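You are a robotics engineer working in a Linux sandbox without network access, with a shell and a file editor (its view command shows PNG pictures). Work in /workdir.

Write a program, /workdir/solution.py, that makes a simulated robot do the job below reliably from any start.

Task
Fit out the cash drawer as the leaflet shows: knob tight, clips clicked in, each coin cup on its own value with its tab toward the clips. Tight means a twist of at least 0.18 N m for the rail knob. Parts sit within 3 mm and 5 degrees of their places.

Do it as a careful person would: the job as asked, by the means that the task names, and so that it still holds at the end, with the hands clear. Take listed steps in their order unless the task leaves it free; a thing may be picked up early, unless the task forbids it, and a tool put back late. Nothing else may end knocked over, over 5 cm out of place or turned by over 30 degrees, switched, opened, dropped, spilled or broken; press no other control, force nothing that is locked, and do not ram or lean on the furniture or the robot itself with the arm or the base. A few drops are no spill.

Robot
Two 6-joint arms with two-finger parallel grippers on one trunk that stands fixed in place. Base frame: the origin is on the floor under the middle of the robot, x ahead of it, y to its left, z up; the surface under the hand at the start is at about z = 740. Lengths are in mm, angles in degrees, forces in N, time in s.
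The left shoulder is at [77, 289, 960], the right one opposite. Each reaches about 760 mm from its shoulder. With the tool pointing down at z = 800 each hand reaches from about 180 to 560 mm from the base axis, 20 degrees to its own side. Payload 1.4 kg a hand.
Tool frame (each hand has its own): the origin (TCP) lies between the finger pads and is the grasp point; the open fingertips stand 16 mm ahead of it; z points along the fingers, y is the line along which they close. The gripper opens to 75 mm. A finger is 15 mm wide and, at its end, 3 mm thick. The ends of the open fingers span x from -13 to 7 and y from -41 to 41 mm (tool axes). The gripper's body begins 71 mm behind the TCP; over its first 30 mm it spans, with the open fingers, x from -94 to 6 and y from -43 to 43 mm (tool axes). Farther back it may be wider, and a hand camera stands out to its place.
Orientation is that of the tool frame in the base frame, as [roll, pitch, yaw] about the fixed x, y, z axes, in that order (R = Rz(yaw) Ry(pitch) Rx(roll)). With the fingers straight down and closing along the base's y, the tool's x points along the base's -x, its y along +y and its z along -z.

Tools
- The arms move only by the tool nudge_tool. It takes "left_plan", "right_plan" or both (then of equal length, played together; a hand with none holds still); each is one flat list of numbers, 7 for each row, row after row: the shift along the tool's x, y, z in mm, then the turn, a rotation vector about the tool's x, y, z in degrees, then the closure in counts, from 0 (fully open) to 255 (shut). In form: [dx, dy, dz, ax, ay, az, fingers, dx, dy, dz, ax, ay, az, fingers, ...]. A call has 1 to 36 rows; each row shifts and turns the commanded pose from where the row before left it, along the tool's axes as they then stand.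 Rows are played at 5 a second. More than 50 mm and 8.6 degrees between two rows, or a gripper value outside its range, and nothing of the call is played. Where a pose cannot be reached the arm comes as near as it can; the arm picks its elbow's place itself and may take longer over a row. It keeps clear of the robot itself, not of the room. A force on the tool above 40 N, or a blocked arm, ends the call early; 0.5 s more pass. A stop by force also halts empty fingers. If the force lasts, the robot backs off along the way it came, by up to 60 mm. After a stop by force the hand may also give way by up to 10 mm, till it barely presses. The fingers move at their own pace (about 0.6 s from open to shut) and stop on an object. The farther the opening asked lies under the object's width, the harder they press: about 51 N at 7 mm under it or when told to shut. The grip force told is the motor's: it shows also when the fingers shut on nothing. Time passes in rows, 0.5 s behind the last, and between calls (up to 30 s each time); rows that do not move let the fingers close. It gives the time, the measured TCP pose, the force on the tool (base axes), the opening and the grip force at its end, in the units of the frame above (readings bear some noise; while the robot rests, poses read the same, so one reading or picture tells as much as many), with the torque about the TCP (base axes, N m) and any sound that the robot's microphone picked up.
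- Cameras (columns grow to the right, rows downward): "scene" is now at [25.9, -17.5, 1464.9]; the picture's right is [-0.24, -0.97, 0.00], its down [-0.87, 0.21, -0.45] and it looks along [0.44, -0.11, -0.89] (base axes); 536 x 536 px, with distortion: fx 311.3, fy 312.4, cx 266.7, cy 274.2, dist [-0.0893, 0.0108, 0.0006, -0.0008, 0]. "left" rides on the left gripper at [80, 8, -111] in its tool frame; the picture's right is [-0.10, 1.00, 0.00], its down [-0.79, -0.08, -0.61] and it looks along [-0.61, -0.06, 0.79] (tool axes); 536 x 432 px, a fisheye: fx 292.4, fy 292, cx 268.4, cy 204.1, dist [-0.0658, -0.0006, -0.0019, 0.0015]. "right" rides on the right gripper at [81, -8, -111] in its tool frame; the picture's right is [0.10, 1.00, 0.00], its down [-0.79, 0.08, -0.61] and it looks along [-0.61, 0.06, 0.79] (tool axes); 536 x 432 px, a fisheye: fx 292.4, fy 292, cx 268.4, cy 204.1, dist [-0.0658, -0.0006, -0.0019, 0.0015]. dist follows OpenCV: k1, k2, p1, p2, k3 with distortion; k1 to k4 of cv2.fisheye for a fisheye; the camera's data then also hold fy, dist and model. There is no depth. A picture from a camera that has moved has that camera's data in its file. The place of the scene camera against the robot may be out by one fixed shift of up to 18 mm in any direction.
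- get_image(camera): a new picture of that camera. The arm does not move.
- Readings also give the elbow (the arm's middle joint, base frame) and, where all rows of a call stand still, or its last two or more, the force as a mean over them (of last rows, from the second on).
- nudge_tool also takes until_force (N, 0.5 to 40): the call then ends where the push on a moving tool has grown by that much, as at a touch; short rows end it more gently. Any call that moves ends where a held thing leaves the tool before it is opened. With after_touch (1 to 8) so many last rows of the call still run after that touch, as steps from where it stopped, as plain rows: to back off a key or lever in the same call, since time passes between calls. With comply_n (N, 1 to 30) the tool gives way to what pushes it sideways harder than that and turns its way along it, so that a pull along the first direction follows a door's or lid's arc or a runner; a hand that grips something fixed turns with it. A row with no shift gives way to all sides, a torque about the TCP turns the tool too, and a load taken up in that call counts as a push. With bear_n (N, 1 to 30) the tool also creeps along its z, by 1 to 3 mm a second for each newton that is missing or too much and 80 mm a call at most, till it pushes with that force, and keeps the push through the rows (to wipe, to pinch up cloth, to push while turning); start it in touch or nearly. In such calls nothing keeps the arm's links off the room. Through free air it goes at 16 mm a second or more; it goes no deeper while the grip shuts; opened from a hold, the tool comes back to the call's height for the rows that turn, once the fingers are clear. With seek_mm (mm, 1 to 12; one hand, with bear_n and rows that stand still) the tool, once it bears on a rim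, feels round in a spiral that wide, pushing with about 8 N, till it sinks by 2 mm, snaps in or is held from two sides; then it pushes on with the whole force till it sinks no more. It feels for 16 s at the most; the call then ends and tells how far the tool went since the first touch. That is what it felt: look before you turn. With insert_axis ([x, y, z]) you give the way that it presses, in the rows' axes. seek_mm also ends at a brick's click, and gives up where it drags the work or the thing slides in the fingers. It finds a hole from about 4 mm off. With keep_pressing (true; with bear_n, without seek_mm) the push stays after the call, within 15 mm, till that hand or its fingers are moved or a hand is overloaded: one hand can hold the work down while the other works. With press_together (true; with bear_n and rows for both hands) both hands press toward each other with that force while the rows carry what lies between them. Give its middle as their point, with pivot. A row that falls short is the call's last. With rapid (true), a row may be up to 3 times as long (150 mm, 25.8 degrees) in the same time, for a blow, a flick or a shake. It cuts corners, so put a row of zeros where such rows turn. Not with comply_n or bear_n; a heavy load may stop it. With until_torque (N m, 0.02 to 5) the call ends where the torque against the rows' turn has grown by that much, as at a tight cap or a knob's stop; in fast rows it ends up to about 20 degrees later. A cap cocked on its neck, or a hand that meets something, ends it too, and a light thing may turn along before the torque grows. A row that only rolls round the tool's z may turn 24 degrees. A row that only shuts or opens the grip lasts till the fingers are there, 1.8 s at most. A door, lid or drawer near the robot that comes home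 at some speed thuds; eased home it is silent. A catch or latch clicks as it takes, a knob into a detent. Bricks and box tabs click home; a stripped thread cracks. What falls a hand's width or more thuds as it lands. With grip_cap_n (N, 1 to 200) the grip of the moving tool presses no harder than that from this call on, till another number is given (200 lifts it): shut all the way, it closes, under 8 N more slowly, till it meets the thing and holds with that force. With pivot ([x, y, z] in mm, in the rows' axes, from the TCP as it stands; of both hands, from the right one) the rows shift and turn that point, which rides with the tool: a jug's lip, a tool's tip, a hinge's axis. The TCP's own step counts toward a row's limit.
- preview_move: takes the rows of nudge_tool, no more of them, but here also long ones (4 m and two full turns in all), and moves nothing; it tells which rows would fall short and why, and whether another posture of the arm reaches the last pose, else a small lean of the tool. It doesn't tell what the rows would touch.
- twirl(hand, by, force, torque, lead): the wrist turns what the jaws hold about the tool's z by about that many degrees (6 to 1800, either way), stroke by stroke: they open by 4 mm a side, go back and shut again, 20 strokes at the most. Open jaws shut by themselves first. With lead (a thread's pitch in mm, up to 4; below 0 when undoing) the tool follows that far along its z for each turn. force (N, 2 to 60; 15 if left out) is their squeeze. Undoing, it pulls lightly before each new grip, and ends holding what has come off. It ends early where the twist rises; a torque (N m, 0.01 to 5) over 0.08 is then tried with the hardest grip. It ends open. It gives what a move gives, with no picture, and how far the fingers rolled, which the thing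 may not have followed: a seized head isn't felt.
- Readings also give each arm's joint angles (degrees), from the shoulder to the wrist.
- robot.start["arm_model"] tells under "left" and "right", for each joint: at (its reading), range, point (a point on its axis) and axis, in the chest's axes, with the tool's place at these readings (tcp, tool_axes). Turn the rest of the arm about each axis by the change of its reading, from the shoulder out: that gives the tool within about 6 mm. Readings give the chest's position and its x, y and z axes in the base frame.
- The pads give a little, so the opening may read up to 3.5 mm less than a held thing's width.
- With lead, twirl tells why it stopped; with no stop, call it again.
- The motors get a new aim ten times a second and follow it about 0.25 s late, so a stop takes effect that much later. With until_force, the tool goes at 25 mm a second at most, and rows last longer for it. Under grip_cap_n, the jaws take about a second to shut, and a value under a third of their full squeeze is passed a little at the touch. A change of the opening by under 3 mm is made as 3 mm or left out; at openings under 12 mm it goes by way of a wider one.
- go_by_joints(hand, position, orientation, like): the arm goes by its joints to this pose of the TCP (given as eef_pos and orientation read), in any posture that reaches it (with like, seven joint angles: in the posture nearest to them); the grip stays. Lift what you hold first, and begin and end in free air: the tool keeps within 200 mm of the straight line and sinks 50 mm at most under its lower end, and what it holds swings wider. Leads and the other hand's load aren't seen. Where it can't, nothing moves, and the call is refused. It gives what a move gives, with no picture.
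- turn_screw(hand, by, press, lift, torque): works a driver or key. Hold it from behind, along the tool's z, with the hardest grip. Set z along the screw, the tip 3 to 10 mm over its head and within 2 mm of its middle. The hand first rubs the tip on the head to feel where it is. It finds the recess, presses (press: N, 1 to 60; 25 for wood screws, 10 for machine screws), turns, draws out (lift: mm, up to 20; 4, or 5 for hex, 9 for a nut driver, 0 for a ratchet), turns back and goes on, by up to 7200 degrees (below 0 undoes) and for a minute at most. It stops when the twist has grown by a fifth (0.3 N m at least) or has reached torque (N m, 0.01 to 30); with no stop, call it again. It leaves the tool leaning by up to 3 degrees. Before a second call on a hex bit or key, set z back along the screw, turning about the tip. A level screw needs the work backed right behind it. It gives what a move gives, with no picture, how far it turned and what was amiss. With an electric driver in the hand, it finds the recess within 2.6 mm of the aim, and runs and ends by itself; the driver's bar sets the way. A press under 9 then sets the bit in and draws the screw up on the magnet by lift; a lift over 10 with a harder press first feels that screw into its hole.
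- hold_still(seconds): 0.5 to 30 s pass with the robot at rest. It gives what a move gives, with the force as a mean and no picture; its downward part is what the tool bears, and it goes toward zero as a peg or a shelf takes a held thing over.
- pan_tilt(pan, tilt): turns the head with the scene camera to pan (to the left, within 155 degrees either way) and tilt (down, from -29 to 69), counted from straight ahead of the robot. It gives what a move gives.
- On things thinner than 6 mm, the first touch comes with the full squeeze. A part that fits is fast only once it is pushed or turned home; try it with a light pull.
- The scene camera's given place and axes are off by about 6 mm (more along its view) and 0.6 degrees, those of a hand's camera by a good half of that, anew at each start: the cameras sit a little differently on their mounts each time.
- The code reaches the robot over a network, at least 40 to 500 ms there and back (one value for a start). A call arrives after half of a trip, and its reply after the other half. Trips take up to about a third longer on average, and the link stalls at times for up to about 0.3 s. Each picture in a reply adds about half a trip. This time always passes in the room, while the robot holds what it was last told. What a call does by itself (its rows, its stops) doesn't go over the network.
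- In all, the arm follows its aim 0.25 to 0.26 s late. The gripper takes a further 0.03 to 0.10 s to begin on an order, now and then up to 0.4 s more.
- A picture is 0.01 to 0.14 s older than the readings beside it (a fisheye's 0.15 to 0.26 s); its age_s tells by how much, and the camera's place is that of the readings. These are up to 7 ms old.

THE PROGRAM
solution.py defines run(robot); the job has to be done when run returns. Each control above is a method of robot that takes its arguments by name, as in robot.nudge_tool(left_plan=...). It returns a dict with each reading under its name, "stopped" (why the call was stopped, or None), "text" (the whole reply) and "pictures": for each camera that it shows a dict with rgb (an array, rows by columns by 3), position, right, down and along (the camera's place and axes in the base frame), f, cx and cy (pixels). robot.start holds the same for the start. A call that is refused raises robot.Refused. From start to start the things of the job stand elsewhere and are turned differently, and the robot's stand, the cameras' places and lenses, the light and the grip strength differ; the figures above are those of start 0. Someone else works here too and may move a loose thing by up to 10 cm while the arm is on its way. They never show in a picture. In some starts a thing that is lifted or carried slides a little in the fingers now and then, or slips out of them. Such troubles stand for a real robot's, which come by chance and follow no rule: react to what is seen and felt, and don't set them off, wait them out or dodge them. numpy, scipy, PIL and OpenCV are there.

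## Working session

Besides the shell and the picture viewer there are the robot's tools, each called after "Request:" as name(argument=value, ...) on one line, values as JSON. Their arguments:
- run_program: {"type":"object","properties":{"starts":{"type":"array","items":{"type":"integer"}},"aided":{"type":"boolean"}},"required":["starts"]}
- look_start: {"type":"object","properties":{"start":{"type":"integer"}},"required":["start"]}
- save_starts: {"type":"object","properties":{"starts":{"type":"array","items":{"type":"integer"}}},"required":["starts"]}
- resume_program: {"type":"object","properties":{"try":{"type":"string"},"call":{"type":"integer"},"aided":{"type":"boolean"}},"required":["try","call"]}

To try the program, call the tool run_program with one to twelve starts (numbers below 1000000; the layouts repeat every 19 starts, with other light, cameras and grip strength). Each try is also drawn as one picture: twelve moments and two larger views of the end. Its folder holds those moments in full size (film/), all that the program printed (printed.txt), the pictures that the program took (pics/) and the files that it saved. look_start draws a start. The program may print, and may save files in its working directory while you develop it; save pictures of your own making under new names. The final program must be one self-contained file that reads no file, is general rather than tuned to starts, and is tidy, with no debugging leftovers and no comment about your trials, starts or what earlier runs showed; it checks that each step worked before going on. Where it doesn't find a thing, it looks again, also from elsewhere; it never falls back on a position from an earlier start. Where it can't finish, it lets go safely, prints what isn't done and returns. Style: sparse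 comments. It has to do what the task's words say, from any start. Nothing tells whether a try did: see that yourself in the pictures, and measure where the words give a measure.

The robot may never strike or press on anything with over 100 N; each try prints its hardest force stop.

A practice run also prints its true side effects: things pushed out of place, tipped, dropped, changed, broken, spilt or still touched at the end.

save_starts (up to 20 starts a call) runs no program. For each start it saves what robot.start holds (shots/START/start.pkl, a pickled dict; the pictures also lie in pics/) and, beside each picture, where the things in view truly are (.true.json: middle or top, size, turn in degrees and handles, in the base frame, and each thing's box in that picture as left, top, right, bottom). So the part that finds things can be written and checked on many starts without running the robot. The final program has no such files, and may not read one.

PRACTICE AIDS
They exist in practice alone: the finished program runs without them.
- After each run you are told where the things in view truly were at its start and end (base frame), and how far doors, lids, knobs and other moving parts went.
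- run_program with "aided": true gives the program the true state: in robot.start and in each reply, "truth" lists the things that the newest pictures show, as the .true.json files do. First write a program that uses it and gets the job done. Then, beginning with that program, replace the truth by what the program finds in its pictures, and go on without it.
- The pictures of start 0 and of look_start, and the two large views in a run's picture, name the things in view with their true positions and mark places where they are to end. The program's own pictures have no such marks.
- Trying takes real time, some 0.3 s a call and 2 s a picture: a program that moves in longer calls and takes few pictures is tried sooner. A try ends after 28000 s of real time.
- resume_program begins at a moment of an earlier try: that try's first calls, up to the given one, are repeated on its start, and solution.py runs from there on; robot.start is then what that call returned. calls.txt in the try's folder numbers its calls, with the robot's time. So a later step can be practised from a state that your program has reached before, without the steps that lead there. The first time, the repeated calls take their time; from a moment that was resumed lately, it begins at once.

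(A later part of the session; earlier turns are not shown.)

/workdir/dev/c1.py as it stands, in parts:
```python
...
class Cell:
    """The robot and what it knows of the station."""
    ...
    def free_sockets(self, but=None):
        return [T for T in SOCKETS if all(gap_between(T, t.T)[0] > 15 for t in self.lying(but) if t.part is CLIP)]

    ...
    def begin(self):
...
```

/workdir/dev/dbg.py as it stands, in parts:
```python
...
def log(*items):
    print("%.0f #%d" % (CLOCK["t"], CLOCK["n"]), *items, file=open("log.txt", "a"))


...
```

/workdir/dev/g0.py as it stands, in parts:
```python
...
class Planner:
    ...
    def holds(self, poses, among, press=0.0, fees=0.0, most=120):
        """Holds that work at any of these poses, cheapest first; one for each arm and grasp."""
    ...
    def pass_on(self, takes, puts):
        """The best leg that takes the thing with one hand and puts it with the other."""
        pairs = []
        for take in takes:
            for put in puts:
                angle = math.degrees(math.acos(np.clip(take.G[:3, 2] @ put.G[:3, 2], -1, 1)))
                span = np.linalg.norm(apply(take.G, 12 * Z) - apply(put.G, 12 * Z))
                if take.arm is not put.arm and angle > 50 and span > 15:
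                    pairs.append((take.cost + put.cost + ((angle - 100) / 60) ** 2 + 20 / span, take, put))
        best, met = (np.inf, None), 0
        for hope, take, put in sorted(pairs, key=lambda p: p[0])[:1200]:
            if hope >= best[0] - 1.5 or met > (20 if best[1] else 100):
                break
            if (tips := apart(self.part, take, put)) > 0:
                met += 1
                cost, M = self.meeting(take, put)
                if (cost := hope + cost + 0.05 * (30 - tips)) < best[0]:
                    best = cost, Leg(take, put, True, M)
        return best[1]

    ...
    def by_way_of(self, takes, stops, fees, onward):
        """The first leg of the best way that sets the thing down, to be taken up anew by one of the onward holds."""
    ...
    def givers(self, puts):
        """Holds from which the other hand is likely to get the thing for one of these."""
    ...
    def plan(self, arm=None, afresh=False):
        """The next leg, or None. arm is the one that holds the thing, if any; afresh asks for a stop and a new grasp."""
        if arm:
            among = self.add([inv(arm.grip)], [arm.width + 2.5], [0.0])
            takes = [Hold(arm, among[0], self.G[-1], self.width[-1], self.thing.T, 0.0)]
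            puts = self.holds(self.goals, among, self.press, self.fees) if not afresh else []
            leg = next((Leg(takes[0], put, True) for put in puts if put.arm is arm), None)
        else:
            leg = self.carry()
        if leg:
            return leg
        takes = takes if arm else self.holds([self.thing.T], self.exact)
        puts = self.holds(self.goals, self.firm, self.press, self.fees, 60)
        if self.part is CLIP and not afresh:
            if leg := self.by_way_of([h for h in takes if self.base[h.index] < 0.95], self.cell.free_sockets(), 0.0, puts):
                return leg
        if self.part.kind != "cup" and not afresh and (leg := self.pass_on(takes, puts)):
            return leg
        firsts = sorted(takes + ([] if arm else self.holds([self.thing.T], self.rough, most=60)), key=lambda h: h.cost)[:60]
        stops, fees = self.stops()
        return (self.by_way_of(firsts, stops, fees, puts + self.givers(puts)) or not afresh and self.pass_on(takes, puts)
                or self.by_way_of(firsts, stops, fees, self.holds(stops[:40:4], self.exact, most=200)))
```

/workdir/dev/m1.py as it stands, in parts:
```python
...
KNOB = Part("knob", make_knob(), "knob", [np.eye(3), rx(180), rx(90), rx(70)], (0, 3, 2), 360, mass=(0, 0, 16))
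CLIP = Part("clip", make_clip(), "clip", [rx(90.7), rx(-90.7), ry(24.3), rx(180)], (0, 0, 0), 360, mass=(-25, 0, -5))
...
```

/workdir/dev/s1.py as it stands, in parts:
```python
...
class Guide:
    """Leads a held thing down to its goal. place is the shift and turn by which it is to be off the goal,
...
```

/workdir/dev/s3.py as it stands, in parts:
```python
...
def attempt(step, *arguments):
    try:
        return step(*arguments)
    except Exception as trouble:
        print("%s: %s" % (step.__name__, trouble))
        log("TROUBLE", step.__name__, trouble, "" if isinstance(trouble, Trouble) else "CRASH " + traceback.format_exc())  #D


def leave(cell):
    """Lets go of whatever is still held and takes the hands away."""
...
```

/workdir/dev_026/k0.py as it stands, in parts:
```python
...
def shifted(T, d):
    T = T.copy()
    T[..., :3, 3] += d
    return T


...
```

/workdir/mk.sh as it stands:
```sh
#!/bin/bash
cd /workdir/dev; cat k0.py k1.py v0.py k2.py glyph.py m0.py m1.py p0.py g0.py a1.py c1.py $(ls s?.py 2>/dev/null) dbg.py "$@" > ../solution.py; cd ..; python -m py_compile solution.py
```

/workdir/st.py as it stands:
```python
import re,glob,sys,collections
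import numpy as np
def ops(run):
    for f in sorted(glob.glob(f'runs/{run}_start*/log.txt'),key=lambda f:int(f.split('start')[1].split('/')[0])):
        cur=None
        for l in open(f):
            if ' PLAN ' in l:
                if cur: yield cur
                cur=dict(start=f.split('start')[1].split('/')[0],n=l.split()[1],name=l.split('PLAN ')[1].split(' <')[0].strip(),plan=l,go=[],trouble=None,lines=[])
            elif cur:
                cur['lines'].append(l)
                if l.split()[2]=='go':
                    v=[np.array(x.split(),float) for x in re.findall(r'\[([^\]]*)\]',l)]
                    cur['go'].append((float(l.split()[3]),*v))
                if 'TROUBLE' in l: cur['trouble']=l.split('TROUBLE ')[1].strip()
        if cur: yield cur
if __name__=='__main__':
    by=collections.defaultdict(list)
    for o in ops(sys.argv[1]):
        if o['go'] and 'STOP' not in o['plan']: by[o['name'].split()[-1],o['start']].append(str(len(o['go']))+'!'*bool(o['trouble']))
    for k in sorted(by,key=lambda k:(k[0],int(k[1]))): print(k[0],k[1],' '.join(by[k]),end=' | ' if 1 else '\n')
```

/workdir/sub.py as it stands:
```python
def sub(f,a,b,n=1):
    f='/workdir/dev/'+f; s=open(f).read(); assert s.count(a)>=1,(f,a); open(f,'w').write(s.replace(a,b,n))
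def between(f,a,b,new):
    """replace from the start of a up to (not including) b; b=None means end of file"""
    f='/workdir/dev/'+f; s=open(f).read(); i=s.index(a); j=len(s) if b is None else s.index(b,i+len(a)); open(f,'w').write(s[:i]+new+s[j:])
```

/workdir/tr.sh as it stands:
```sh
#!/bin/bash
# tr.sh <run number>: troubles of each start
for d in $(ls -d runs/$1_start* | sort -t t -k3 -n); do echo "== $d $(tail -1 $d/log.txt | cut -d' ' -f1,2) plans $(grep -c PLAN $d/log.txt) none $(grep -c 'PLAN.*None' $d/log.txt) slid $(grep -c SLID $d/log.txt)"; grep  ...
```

```bash
cd /workdir && python - <<'E'
from sub import *
sub('g0.py','angle > 50 and span > 15','angle > 50 and span > 12')
between('g0.py','''        takes = takes if arm else self.holds([self.thing.T], self.exact)''',None,'''        takes = takes if arm else self.holds([self.thing.T], self.exact)
        firsts = sorted(takes + ([] if arm else self.holds([self.thing.T], self.rough, most=60)), key=lambda h: h.cost)[:60]
        puts = self.holds(self.goals, self.firm, self.press, self.fees, 60)
        if self.part is CLIP and not afresh:
            leg = self.by_way_of([h for h in takes if self.base[h.index] < 0.95], self.cell.free_sockets(), 0.0, puts)
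        if self.part.kind != "cup" and not afresh:
            leg = leg or self.pass_on(takes, puts)
        if leg:
            return leg
        stops, fees = self.stops()
        return (self.by_way_of(firsts, stops, fees, puts + self.givers(puts))
                or not afresh and self.pass_on(takes, self.holds(self.goals, self.firm, self.press, self.fees, 300))
                or self.by_way_of(firsts, stops, fees, self.holds(stops[:40:4], self.exact, most=200)))
''')
E
timeout 500 python tp3.py 12 7 0 | cut -c1-170
cat > dev/e10.py <<'E'


_ginit = Guide.__init__
_rng = np.random.default_rng(1)


def ginit(self, cell, arm, goal):
    err = np.r_[_rng.normal(size=2) * 1.2, 0]
    log("INJECT", err)
    _ginit(self, cell, arm, shifted(goal, err))


Guide.__init__ = ginit


def run(robot):
    global _rng
    _rng = np.random.default_rng(int(abs(robot.start["left_eef_pos"][0]) * 10))
    cell = Cell(robot)
    cell.begin()
    attempt(fit_dividers, cell)
    attempt(fit_rail, cell)
    attempt(fit_cups, cell)
    leave(cell)
    print([t.name for t in cell.things if not t.done and t.part not in (KNOB, CLIP)])
E
./mk.sh e10.py
```

```text
== layout 12 [379.  47.]
   knob [218. 146.  -1.] 3.9s l c1.7 t30 at[ 2. -0.  8.] g32 -> r c0.2 t23 at[ 1.  2. 14.] g42 PASS y0
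== layout 7 [475. -34.]
   rail [ -0. 400.  13.] 2.2s l c0.6 t38 at[ 2. -0.  2.] g44 -> r c6.1 t38 at[46. -0.  6.] g45 PASS y0
   clip [100. 212.  33.] 1.8s l c0.8 t32 at[3. 0. 4.] g33 -> l c0.7 t30 at[3. 0. 4.] g33 STOP [114. 112.  55.] up[0. 0. 1.]
   clip [ 78. 112.  41.] 0.3s r c2.0 t53 at[1. 0. 8.] g33 -> r c1.2 t53 at[1. 0. 8.] g33 y-112
   yellow cup [ 138. -364.   25.] 1.5s r c0.4 t30 at[21. -4. 36.] g20 -> r c0.6 t30 at[21. -4. 36.] g20 STOP [  -9. -262.    0.] up[0. 0. 1.]
   yellow cup [  -9. -262.   26.] 0.1s r c0.3 t0 at[21. -0. 35.] g20 -> r c0.2 t0 at[21. -0. 35.] g20 y-38
== layout 0 [ 372. -139.]
   clip [104. 450.  -4.] 1.7s l c3.9 t57 at[-42.   7.  -5.] g18 -> r c0.3 t0 at[0. 0. 3.] g33 PASS y-112
   grey cup [ -41. -482.    9.] 3.8s r c1.1 t1 at[-14.  -0.  15.] g46 -> l c0.4 t8 at[21. -1. 39.] g20 PASS y38
```

Request:
run_program(starts=[0,4,6,7,9,10,14,16], aided=true)

```text
start 0: the program ran to its end; ended at 587 s after 352 calls; force stops 0; side effects: none; picture: runs/027_start0/film.png
truly, at the start (base frame, mm): note divider middle [290.0, 75.0, 774.0], turned -90.0 degrees; note divider middle [290.0, 115.0, 774.0], turned -90.0 degrees; note divider middle [290.0, 155.0, 774.0], turned -90.0 degrees; clip rail middle [375.0, 260.0, 767.0], turned 0.0 degrees; coin cup middle [522.0, -579.0, 778.0], turned -105.0 degrees; coin cup middle [334.0, -622.0, 763.0], turned -179.0 degrees; coin cup middle [427.0, -503.0, 780.0], turned 66.0 degrees; coin cup middle [255.0, -375.0, 780.0], turned -90.0 degrees; coin cup middle [331.0, -403.0, 780.0], turned -17.0 degrees; coin cup middle [524.0, -355.0, 780.0], turned -64.0 degrees; coin cup middle [255.0, -480.0, 780.0], turned -90.0 degrees; coin cup middle [420.0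, -404.0, 780.0], turned 83.0 degrees; rail knob middle [285.0, 205.0, 767.0], turned -90.0 degrees; note clip middle [475.0, 204.0, 787.0], turned -90.0 degrees; note clip middle [474.0, 160.0, 787.0], turned -90.0 degrees; note clip middle [475.0, 116.0, 787.0], turned -90.0 degrees
truly, at the end (base frame, mm): note divider middle [415.0, -215.0, 778.0], turned -90.0 degrees; note divider middle [415.0, -140.0, 778.0], turned -90.0 degrees; note divider middle [415.0, -65.0, 778.0], turned -91.0 degrees; clip rail middle [489.0, -140.0, 803.0], turned -90.0 degrees; coin cup middle [324.0, -27.0, 784.0], turned -90.0 degrees; coin cup middle [323.0, -102.0, 784.0], turned -90.0 degrees; coin cup middle [323.0, -178.0, 784.0], turned -90.0 degrees; coin cup middle [324.0, -253.0, 784.0], turned -90.0 degrees; coin cup middle [271.0, -26.0, 784.0], turned -90.0 degrees; coin cup middle [271.0, -103.0, 784.0], turned -91.0 degrees; coin cup middle [271.0, -177.0, 784.0], turned -90.0 degrees; coin cup middle [271.0, -255.0, 784.0], turned -90.0 degrees; rail knob middle [285.0, 205.0, 767.0], turned -90.0 degrees; note clip middle [475.0, 204.0, 787.0], turned -90.0 degrees; note clip middle [474.0, 160.0, 787.0], turned -90.0 degrees; note clip middle [475.0, 116.0, 787.0], turned -90.0 degrees
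[]

start 4: the program ran to its end; ended at 526 s after 287 calls; force stops 0; side effects: none; picture: runs/027_start4/film.png
truly, at the start (base frame, mm): note divider middle [340.0, 175.0, 774.0], turned -90.0 degrees; note divider middle [340.0, 215.0, 774.0], turned -90.0 degrees; note divider middle [340.0, 255.0, 774.0], turned -90.0 degrees; clip rail middle [425.0, 360.0, 767.0], turned 0.0 degrees; coin cup middle [389.0, -486.0, 776.0], turned -116.0 degrees; coin cup middle [377.0, -253.0, 780.0], turned -104.0 degrees; coin cup middle [586.0, -387.0, 780.0], turned 118.0 degrees; coin cup middle [305.0, -275.0, 780.0], turned -90.0 degrees; coin cup middle [436.0, -359.0, 780.0], turned 14.0 degrees; coin cup middle [566.0, -308.0, 780.0], turned -179.0 degrees; coin cup middle [305.0, -380.0, 780.0], turned -90.0 degrees; coin cup middle [465.0, -275.0, 780.0], turned -90.0 degrees; rail knob middle [335.0, 305.0, 767.0], turned -90.0 degrees; note clip middle [525.0, 304.0, 787.0], turned -90.0 degrees; note clip middle [524.0, 260.0, 787.0], turned -90.0 degrees; note clip middle [604.0, 4.0, 759.0], turned 26.0 degrees
truly, at the end (base frame, mm): note divider middle [465.0, -115.0, 778.0], turned -90.0 degrees; note divider middle [465.0, -40.0, 778.0], turned -90.0 degrees; note divider middle [465.0, 35.0, 778.0], turned -90.0 degrees; clip rail middle [539.0, -40.0, 803.0], turned -90.0 degrees; coin cup middle [373.0, 74.0, 784.0], turned -90.0 degrees; coin cup middle [374.0, -3.0, 784.0], turned -90.0 degrees; coin cup middle [374.0, -77.0, 784.0], turned -90.0 degrees; coin cup middle [374.0, -155.0, 784.0], turned -90.0 degrees; coin cup middle [321.0, 74.0, 784.0], turned -91.0 degrees; coin cup middle [322.0, -2.0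, 784.0], turned -90.0 degrees; coin cup middle [321.0, -78.0, 784.0], turned -90.0 degrees; coin cup middle [321.0, -153.0, 784.0], turned -90.0 degrees; rail knob middle [335.0, 305.0, 767.0], turned -90.0 degrees; note clip middle [525.0, 304.0, 787.0], turned -90.0 degrees; note clip middle [524.0, 260.0, 787.0], turned -90.0 degrees; note clip middle [604.0, 4.0, 759.0], turned 26.0 degrees
[]

start 6: the program ran to its end; ended at 474 s after 344 calls; force stops 0; side effects: none; picture: runs/027_start6/film.png
truly, at the start (base frame, mm): note divider middle [240.0, 175.0, 774.0], turned -90.0 degrees; note divider middle [240.0, 215.0, 774.0], turned -90.0 degrees; note divider middle [240.0, 255.0, 774.0], turned -90.0 degrees; clip rail middle [325.0, 360.0, 767.0], turned 0.0 degrees; coin cup middle [395.0, -387.0, 780.0], turned -157.0 degrees; coin cup middle [282.0, -314.0, 780.0], turned -130.0 degrees; coin cup middle [432.0, -484.0, 777.0], turned -113.0 degrees; coin cup middle [205.0, -275.0, 780.0], turned -90.0 degrees; coin cup middle [299.0, -523.0, 763.0], turned 174.0 degrees; coin cup middle [479.0, -277.0, 780.0], turned -172.0 degrees; coin cup middle [216.0, -438.0, 780.0], turned -62.0 degrees; coin cup middle [365.0, -275.0, 780.0], turned -90.0 degrees; rail knob middle [235.0, 305.0, 767.0], turned -90.0 degrees; note clip middle [425.0, 304.0, 787.0], turned -90.0 degrees; note clip middle [424.0, 260.0, 787.0], turned -90.0 degrees; note clip middle [425.0, 216.0, 787.0], turned -90.0 degrees
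truly, at the end (base frame, mm): note divider middle [365.0, -115.0, 778.0], turned -90.0 degrees; note divider middle [364.0, -40.0, 778.0], turned -90.0 degrees; note divider middle [365.0, 35.0, 778.0], turned -90.0 degrees; clip rail middle [439.0, -41.0, 803.0], turned -90.0 degrees; coin cup middle [273.0, 74.0, 784.0], turned -90.0 degrees; coin cup middle [274.0, -2.0, 784.0], turned -90.0 degrees; coin cup middle [274.0, -77.0, 784.0], turned -90.0 degrees; coin cup middle [273.0, -155.0, 784.0], turned -90.0 degrees; coin cup middle [221.0, 74.0, 784.0], turned -90.0 degrees; coin cup middle [221.0, -3.0, 784.0], turned -90.0 degrees; coin cup middle [221.0, -78.0, 784.0], turned -90.0 degrees; coin cup middle [220.0, -153.0, 784.0], turned -90.0 degrees; rail knob middle [235.0, 305.0, 767.0], turned -90.0 degrees; note clip middle [425.0, 304.0, 787.0], turned -90.0 degrees; note clip middle [424.0, 260.0, 787.0], turned -90.0 degrees; note clip middle [425.0, 216.0, 787.0], turned -90.0 degrees
[]

start 7: the program ran to its end; ended at 646 s after 395 calls; force stops 0; side effects: none; picture: runs/027_start7/film.png
truly, at the start (base frame, mm): note divider middle [390.0, 175.0, 774.0], turned -90.0 degrees; note divider middle [390.0, 215.0, 774.0], turned -90.0 degrees; note divider middle [390.0, 255.0, 774.0], turned -90.0 degrees; clip rail middle [475.0, 360.0, 767.0], turned 0.0 degrees; coin cup middle [515.0, -380.0, 780.0], turned -90.0 degrees; coin cup middle [440.0, -303.0, 780.0], turned -4.0 degrees; coin cup middle [436.0, -486.0, 776.0], turned 50.0 degrees; coin cup middle [355.0, -275.0, 780.0], turned -90.0 degrees; coin cup middle [394.0, -382.0, 780.0], turned -161.0 degrees; coin cup middle [591.0, -307.0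, 780.0], turned -73.0 degrees; coin cup middle [613.0, -404.0, 780.0], turned -3.0 degrees; coin cup middle [515.0, -275.0, 780.0], turned -90.0 degrees; rail knob middle [385.0, 305.0, 767.0], turned -90.0 degrees; note clip middle [575.0, 304.0, 787.0], turned -90.0 degrees; note clip middle [574.0, 260.0, 787.0], turned -90.0 degrees; note clip middle [575.0, 216.0, 787.0], turned -90.0 degrees
truly, at the end (base frame, mm): note divider middle [516.0, -115.0, 778.0], turned -90.0 degrees; note divider middle [516.0, -41.0, 778.0], turned -90.0 degrees; note divider middle [515.0, 35.0, 778.0], turned -90.0 degrees; clip rail middle [590.0, -40.0, 803.0], turned -90.0 degrees; coin cup middle [424.0, 74.0, 784.0], turned -90.0 degrees; coin cup middle [424.0, -2.0, 784.0], turned -90.0 degrees; coin cup middle [424.0, -78.0, 784.0], turned -90.0 degrees; coin cup middle [424.0, -155.0, 784.0], turned -90.0 degrees; coin cup middle [373.0, 72.0, 784.0], turned -90.0 degrees; coin cup middle [372.0, -2.0, 784.0], turned -89.0 degrees; coin cup middle [372.0, -78.0, 784.0], turned -90.0 degrees; coin cup middle [372.0, -153.0, 784.0], turned -90.0 degrees; rail knob middle [385.0, 305.0, 767.0], turned -90.0 degrees; note clip middle [575.0, 304.0, 787.0], turned -90.0 degrees; note clip middle [575.0, 260.0, 787.0], turned -90.0 degrees; note clip middle [575.0, 216.0, 787.0], turned -90.0 degrees
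[]

start 9: the program ran to its end; ended at 534 s after 358 calls; force stops 0; side effects: none; picture: runs/027_start9/film.png
truly, at the start (base frame, mm): note divider middle [340.0, 75.0, 774.0], turned -90.0 degrees; note divider middle [340.0, 115.0, 774.0], turned -90.0 degrees; note divider middle [340.0, 155.0, 774.0], turned -90.0 degrees; clip rail middle [425.0, 260.0, 767.0], turned 0.0 degrees; coin cup middle [580.0, -363.0, 780.0], turned -53.0 degrees; coin cup middle [342.0, -581.0, 778.0], turned 85.0 degrees; coin cup middle [567.0, -514.0, 780.0], turned -143.0 degrees; coin cup middle [305.0, -375.0, 780.0], turned -90.0 degrees; coin cup middle [371.0, -455.0, 780.0], turned -92.0 degrees; coin cup middle [455.0, -587.0, 776.0], turned -52.0 degrees; coin cup middle [305.0, -480.0, 780.0], turned -90.0 degrees; coin cup middle [420.0, -350.0, 780.0], turned 118.0 degrees; rail knob middle [295.0, 216.0, 767.0], turned -22.0 degrees; note clip middle [525.0, 204.0, 787.0], turned -90.0 degrees; note clip middle [524.0, 160.0, 787.0], turned -90.0 degrees; note clip middle [525.0, 116.0, 787.0], turned -90.0 degrees
truly, at the end (base frame, mm): note divider middle [464.0, -215.0, 778.0], turned -90.0 degrees; note divider middle [465.0, -140.0, 778.0], turned -90.0 degrees; note divider middle [465.0, -65.0, 778.0], turned -90.0 degrees; clip rail middle [539.0, -139.0, 803.0], turned -90.0 degrees; coin cup middle [373.0, -26.0, 784.0], turned -89.0 degrees; coin cup middle [374.0, -103.0, 784.0], turned -90.0 degrees; coin cup middle [374.0, -178.0, 784.0], turned -90.0 degrees; coin cup middle [374.0, -253.0, 784.0], turned -90.0 degrees; coin cup middle [321.0, -28.0, 784.0], turned -90.0 degrees; coin cup middle [321.0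, -102.0, 784.0], turned -90.0 degrees; coin cup middle [321.0, -177.0, 784.0], turned -90.0 degrees; coin cup middle [321.0, -254.0, 784.0], turned -90.0 degrees; rail knob middle [295.0, 216.0, 767.0], turned -22.0 degrees; note clip middle [525.0, 204.0, 787.0], turned -90.0 degrees; note clip middle [524.0, 160.0, 787.0], turned -90.0 degrees; note clip middle [525.0, 116.0, 787.0], turned -90.0 degrees
[]

start 10: the program ran to its end; ended at 882 s after 491 calls; force stops 0; side effects: none; picture: runs/027_start10/film.png
truly, at the start (base frame, mm): note divider middle [340.0, 275.0, 774.0], turned -90.0 degrees; note divider middle [340.0, 315.0, 774.0], turned -90.0 degrees; note divider middle [340.0, 355.0, 774.0], turned -90.0 degrees; clip rail middle [425.0, 460.0, 767.0], turned 0.0 degrees; coin cup middle [461.0, -381.0, 778.0], turned -95.0 degrees; coin cup middle [402.0, -189.0, 780.0], turned 89.0 degrees; coin cup middle [473.0, -274.0, 780.0], turned 111.0 degrees; coin cup middle [305.0, -175.0, 780.0], turned -90.0 degrees; coin cup middle [558.0, -324.0, 780.0], turned 1.0 degrees; coin cup middle [580.0, -155.0, 780.0], turned -52.0 degrees; coin cup middle [298.0, -266.0, 780.0], turned 119.0 degrees; coin cup middle [465.0, -175.0, 780.0], turned -90.0 degrees; rail knob middle [335.0, 405.0, 767.0], turned -90.0 degrees; note clip middle [525.0, 404.0, 787.0], turned -90.0 degrees; note clip middle [564.0, 239.0, 760.0], turned -74.0 degrees; note clip middle [479.0, 294.0, 764.0], turned 135.0 degrees
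truly, at the end (base frame, mm): note divider middle [464.0, -15.0, 778.0], turned -90.0 degrees; note divider middle [464.0, 60.0, 778.0], turned -90.0 degrees; note divider middle [464.0, 135.0, 778.0], turned -90.0 degrees; clip rail middle [539.0, 60.0, 803.0], turned -90.0 degrees; coin cup middle [461.0, -384.0, 777.0], turned -93.0 degrees; coin cup middle [373.0, 97.0, 784.0], turned -90.0 degrees; coin cup middle [372.0, 23.0, 784.0], turned -90.0 degrees; coin cup middle [372.0, -54.0, 784.0], turned -89.0 degrees; coin cup middle [321.0, 173.0, 784.0], turned -91.0 degrees; coin cup middle [320.0, 97.0, 784.0], turned -90.0 degrees; coin cup middle [320.0, 23.0, 784.0], turned -90.0 degrees; coin cup middle [320.0, -54.0, 784.0], turned -90.0 degrees; rail knob middle [335.0, 405.0, 767.0], turned -90.0 degrees; note clip middle [525.0, 404.0, 787.0], turned -90.0 degrees; note clip middle [564.0, 239.0, 760.0], turned -74.0 degrees; note clip middle [479.0, 294.0, 764.0], turned 135.0 degrees
['white cup']

start 14: the program ran to its end; ended at 755 s after 365 calls; force stops 0; side effects: none; picture: runs/027_start14/film.png
truly, at the start (base frame, mm): note divider middle [340.0, 225.0, 774.0], turned -90.0 degrees; note divider middle [340.0, 265.0, 774.0], turned -90.0 degrees; note divider middle [340.0, 305.0, 774.0], turned -90.0 degrees; clip rail middle [425.0, 410.0, 767.0], turned 0.0 degrees; coin cup middle [465.0, -330.0, 780.0], turned -90.0 degrees; coin cup middle [435.0, -226.0, 780.0], turned 44.0 degrees; coin cup middle [558.0, -321.0, 780.0], turned -146.0 degrees; coin cup middle [307.0, -241.0, 780.0], turned 66.0 degrees; coin cup middle [506.0, -417.0, 780.0], turned -77.0 degrees; coin cup middle [545.0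, -225.0, 780.0], turned -90.0 degrees; coin cup middle [309.0, -436.0, 776.0], turned -10.0 degrees; coin cup middle [376.0, -341.0, 780.0], turned 155.0 degrees; rail knob middle [448.0, 325.0, 767.0], turned -2.0 degrees; note clip middle [525.0, 354.0, 787.0], turned -90.0 degrees; note clip middle [524.0, 310.0, 787.0], turned -90.0 degrees; note clip middle [600.0, 222.0, 759.0], turned 3.0 degrees
truly, at the end (base frame, mm): note divider middle [465.0, -65.0, 778.0], turned -90.0 degrees; note divider middle [465.0, 10.0, 778.0], turned -90.0 degrees; note divider middle [465.0, 85.0, 778.0], turned -90.0 degrees; clip rail middle [539.0, 10.0, 803.0], turned -90.0 degrees; coin cup middle [373.0, 124.0, 784.0], turned -90.0 degrees; coin cup middle [373.0, 47.0, 784.0], turned -91.0 degrees; coin cup middle [374.0, -28.0, 784.0], turned -90.0 degrees; coin cup middle [373.0, -102.0, 784.0], turned -90.0 degrees; coin cup middle [321.0, 122.0, 784.0], turned -90.0 degrees; coin cup middle [321.0, 46.0, 784.0], turned -90.0 degrees; coin cup middle [320.0, -28.0, 784.0], turned -90.0 degrees; coin cup middle [320.0, -105.0, 784.0], turned -90.0 degrees; rail knob middle [448.0, 325.0, 767.0], turned -2.0 degrees; note clip middle [525.0, 354.0, 787.0], turned -90.0 degrees; note clip middle [524.0, 310.0, 787.0], turned -90.0 degrees; note clip middle [600.0, 222.0, 759.0], turned 3.0 degrees
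[]

start 16: the program ran to its end; ended at 786 s after 562 calls; force stops 0; side effects: none; picture: runs/027_start16/film.png
truly, at the start (base frame, mm): note divider middle [240.0, 175.0, 774.0], turned -90.0 degrees; note divider middle [240.0, 215.0, 774.0], turned -90.0 degrees; note divider middle [240.0, 255.0, 774.0], turned -90.0 degrees; clip rail middle [325.0, 360.0, 767.0], turned 0.0 degrees; coin cup middle [365.0, -380.0, 780.0], turned -90.0 degrees; coin cup middle [300.0, -243.0, 780.0], turned 156.0 degrees; coin cup middle [476.0, -401.0, 780.0], turned -36.0 degrees; coin cup middle [205.0, -275.0, 780.0], turned -90.0 degrees; coin cup middle [235.0, -368.0, 780.0], turned 63.0 degrees; coin cup middle [507.0, -251.0, 776.0], turned 49.0 degrees; coin cup middle [279.0, -489.0, 774.0], turned -4.0 degrees; coin cup middle [408.0, -258.0, 780.0], turned -7.0 degrees; rail knob middle [334.0, 254.0, 767.0], turned -46.0 degrees; note clip middle [425.0, 304.0, 787.0], turned -90.0 degrees; note clip middle [424.0, 260.0, 787.0], turned -90.0 degrees; note clip middle [425.0, 216.0, 787.0], turned -90.0 degrees
truly, at the end (base frame, mm): note divider middle [364.0, -115.0, 778.0], turned -90.0 degrees; note divider middle [365.0, -40.0, 778.0], turned -90.0 degrees; note divider middle [364.0, 35.0, 778.0], turned -90.0 degrees; clip rail middle [439.0, -40.0, 803.0], turned -90.0 degrees; coin cup middle [272.0, 74.0, 784.0], turned -90.0 degrees; coin cup middle [273.0, -3.0, 784.0], turned -90.0 degrees; coin cup middle [272.0, -78.0, 784.0], turned -90.0 degrees; coin cup middle [273.0, -155.0, 784.0], turned -90.0 degrees; coin cup middle [220.0, 72.0, 784.0], turned -90.0 degrees; coin cup middle [220.0, -2.0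, 784.0], turned -90.0 degrees; coin cup middle [220.0, -78.0, 784.0], turned -90.0 degrees; coin cup middle [220.0, -154.0, 784.0], turned -90.0 degrees; rail knob middle [334.0, 254.0, 767.0], turned -46.0 degrees; note clip middle [424.0, 304.0, 787.0], turned -90.0 degrees; note clip middle [424.0, 260.0, 787.0], turned -90.0 degrees; note clip middle [424.0, 216.0, 787.0], turned -90.0 degrees
[]
```

```bash
cd /workdir && ls dev runs | head -100 && wc -l dev/*.py && ./tr.sh 027; python st.py 027
```

```text
dev:
a0.py
a1.py
base0.py
c1.py
dbg.py
e1.py
e10.py
e2.py
e3.py
e4.py
e5.py
e6.py
e7.py
e8.py
e9.py
g0.py
g0_old.txt
glyph.py
k0.py
k1.py
k2.py
m0.py
m1.py
main.py
p0.py
s1.py
s2.py
s3.py
v0.py

runs:
002_start1
003_start12
004_start12
005_start10
005_start14
005_start6
006_start10
006_start6
007_start0
008_start0
009_start3
010_start3
011_start3
012_start3
013_start3
014_start3
015_start3
016_start3
017_start3
018_start3
019_start3
020_start3
021_start3
022_start0
022_start10
022_start12
022_start4
023_start0
023_start1
023_start11
023_start13
023_start14
023_start2
023_start3
023_start5
023_start6
023_start7
023_start8
023_start9
024_start10
024_start12
024_start15
024_start16
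024_start17
024_start18
024_start4
024_start9
025_start3
026_start0
026_start1
026_start10
026_start12
026_start14
026_start2
026_start4
026_start5
026_start6
026_start7
026_start8
026_start9
027_start0
027_start10
027_start14
027_start16
027_start4
027_start6
027_start7
027_start9
    54 dev/a0.py
   212 dev/a1.py
    26 dev/base0.py
   257 dev/c1.py
    82 dev/dbg.py
    14 dev/e1.py
    25 dev/e10.py
    26 dev/e2.py
    31 dev/e3.py
    35 dev/e4.py
    55 dev/e5.py
    23 dev/e6.py
    21 dev/e7.py
     8 dev/e8.py
    12 dev/e9.py
   326 dev/g0.py
    26 dev/glyph.py
   122 dev/k0.py
    66 dev/k1.py
    71 dev/k2.py
   131 dev/m0.py
    49 dev/m1.py
    17 dev/main.py
   357 dev/p0.py
   256 dev/s1.py
   164 dev/s2.py
   144 dev/s3.py
   342 dev/v0.py
  2952 total
== runs/027_start0 583 #351 plans 14 none 0 slid 1
    1x TROUBLE divider it does not go in  #119
    1x STOP right stopped in row 4 (right hand): the held thing left the tool; the commanded pose is now the measured  #247
    1x TROUBLE white cup it slipped out  #247
== runs/027_start4 520 #286 plans 13 none 0 slid 0
== runs/027_start6 470 #343 plans 16 none 0 slid 0
    1x TROUBLE rail it does not go in  #152
== runs/027_start7 640 #394 plans 16 none 0 slid 1
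    3x TROUBLE divider it does not go in  #78 #100 #135
== runs/027_start9 530 #357 plans 14 none 0 slid 0
    2x TROUBLE divider it does not go in  #73 #96
== runs/027_start10 875 #490 plans 33 none 0 slid 0
    4x TROUBLE divider it does not go in  #63 #85 #109 #156
    1x TROUBLE rail it does not go in  #243
    8x TROUBLE white cup it is not in sight  #333 #339 #345 #351
== runs/027_start14 748 #364 plans 12 none 0 slid 0
== runs/027_start16 782 #561 plans 26 none 0 slid 1
    1x TROUBLE divider it does not go in  #83
    2x TROUBLE green cup it does not go in  #347 #422
    2x TROUBLE green cup the arm fell short  #434 #436
    1x TROUBLE green cup the fingers met something  #441
    3x TROUBLE orange cup the fingers met something  #470 #477 #486
    2x TROUBLE orange cup it does not go in  #510 #526
cup 0 7 11 12 7 7 9 9 7 | cup 4 7 12 8 7 9 7 13 7 | cup 6 7 7 8 7 7 11 10 7 | cup 7 7 13 7 7 7 7 10 8 | cup 9 7 10 8 7 7 10 7 7 | cup 10 7 12 14 7 10 13 9 7 | cup 14 7 10 12 7 7 10 13 7 | cup 16 7 14 7 7 7 7 68! 68! 10 12! 12! 7 | divider 0 7 13 19! 14 | divider 4 7 9 7 | divider 6 10 14 9 | divider 7 7 17! 16! 28! 19 10 | divider 9 19! 17! 18 8 10 | divider 10 18! 16! 18! 11 16! 10 8 | divider 14 15 19 14 | divider 16 9 18! 9 20 | rail 0 9 | rail 4 5 | rail 6 35! 5 | rail 7 5 | rail 9 13 | rail 10 35! 14 | rail 14 6 | rail 16 5 | 
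```

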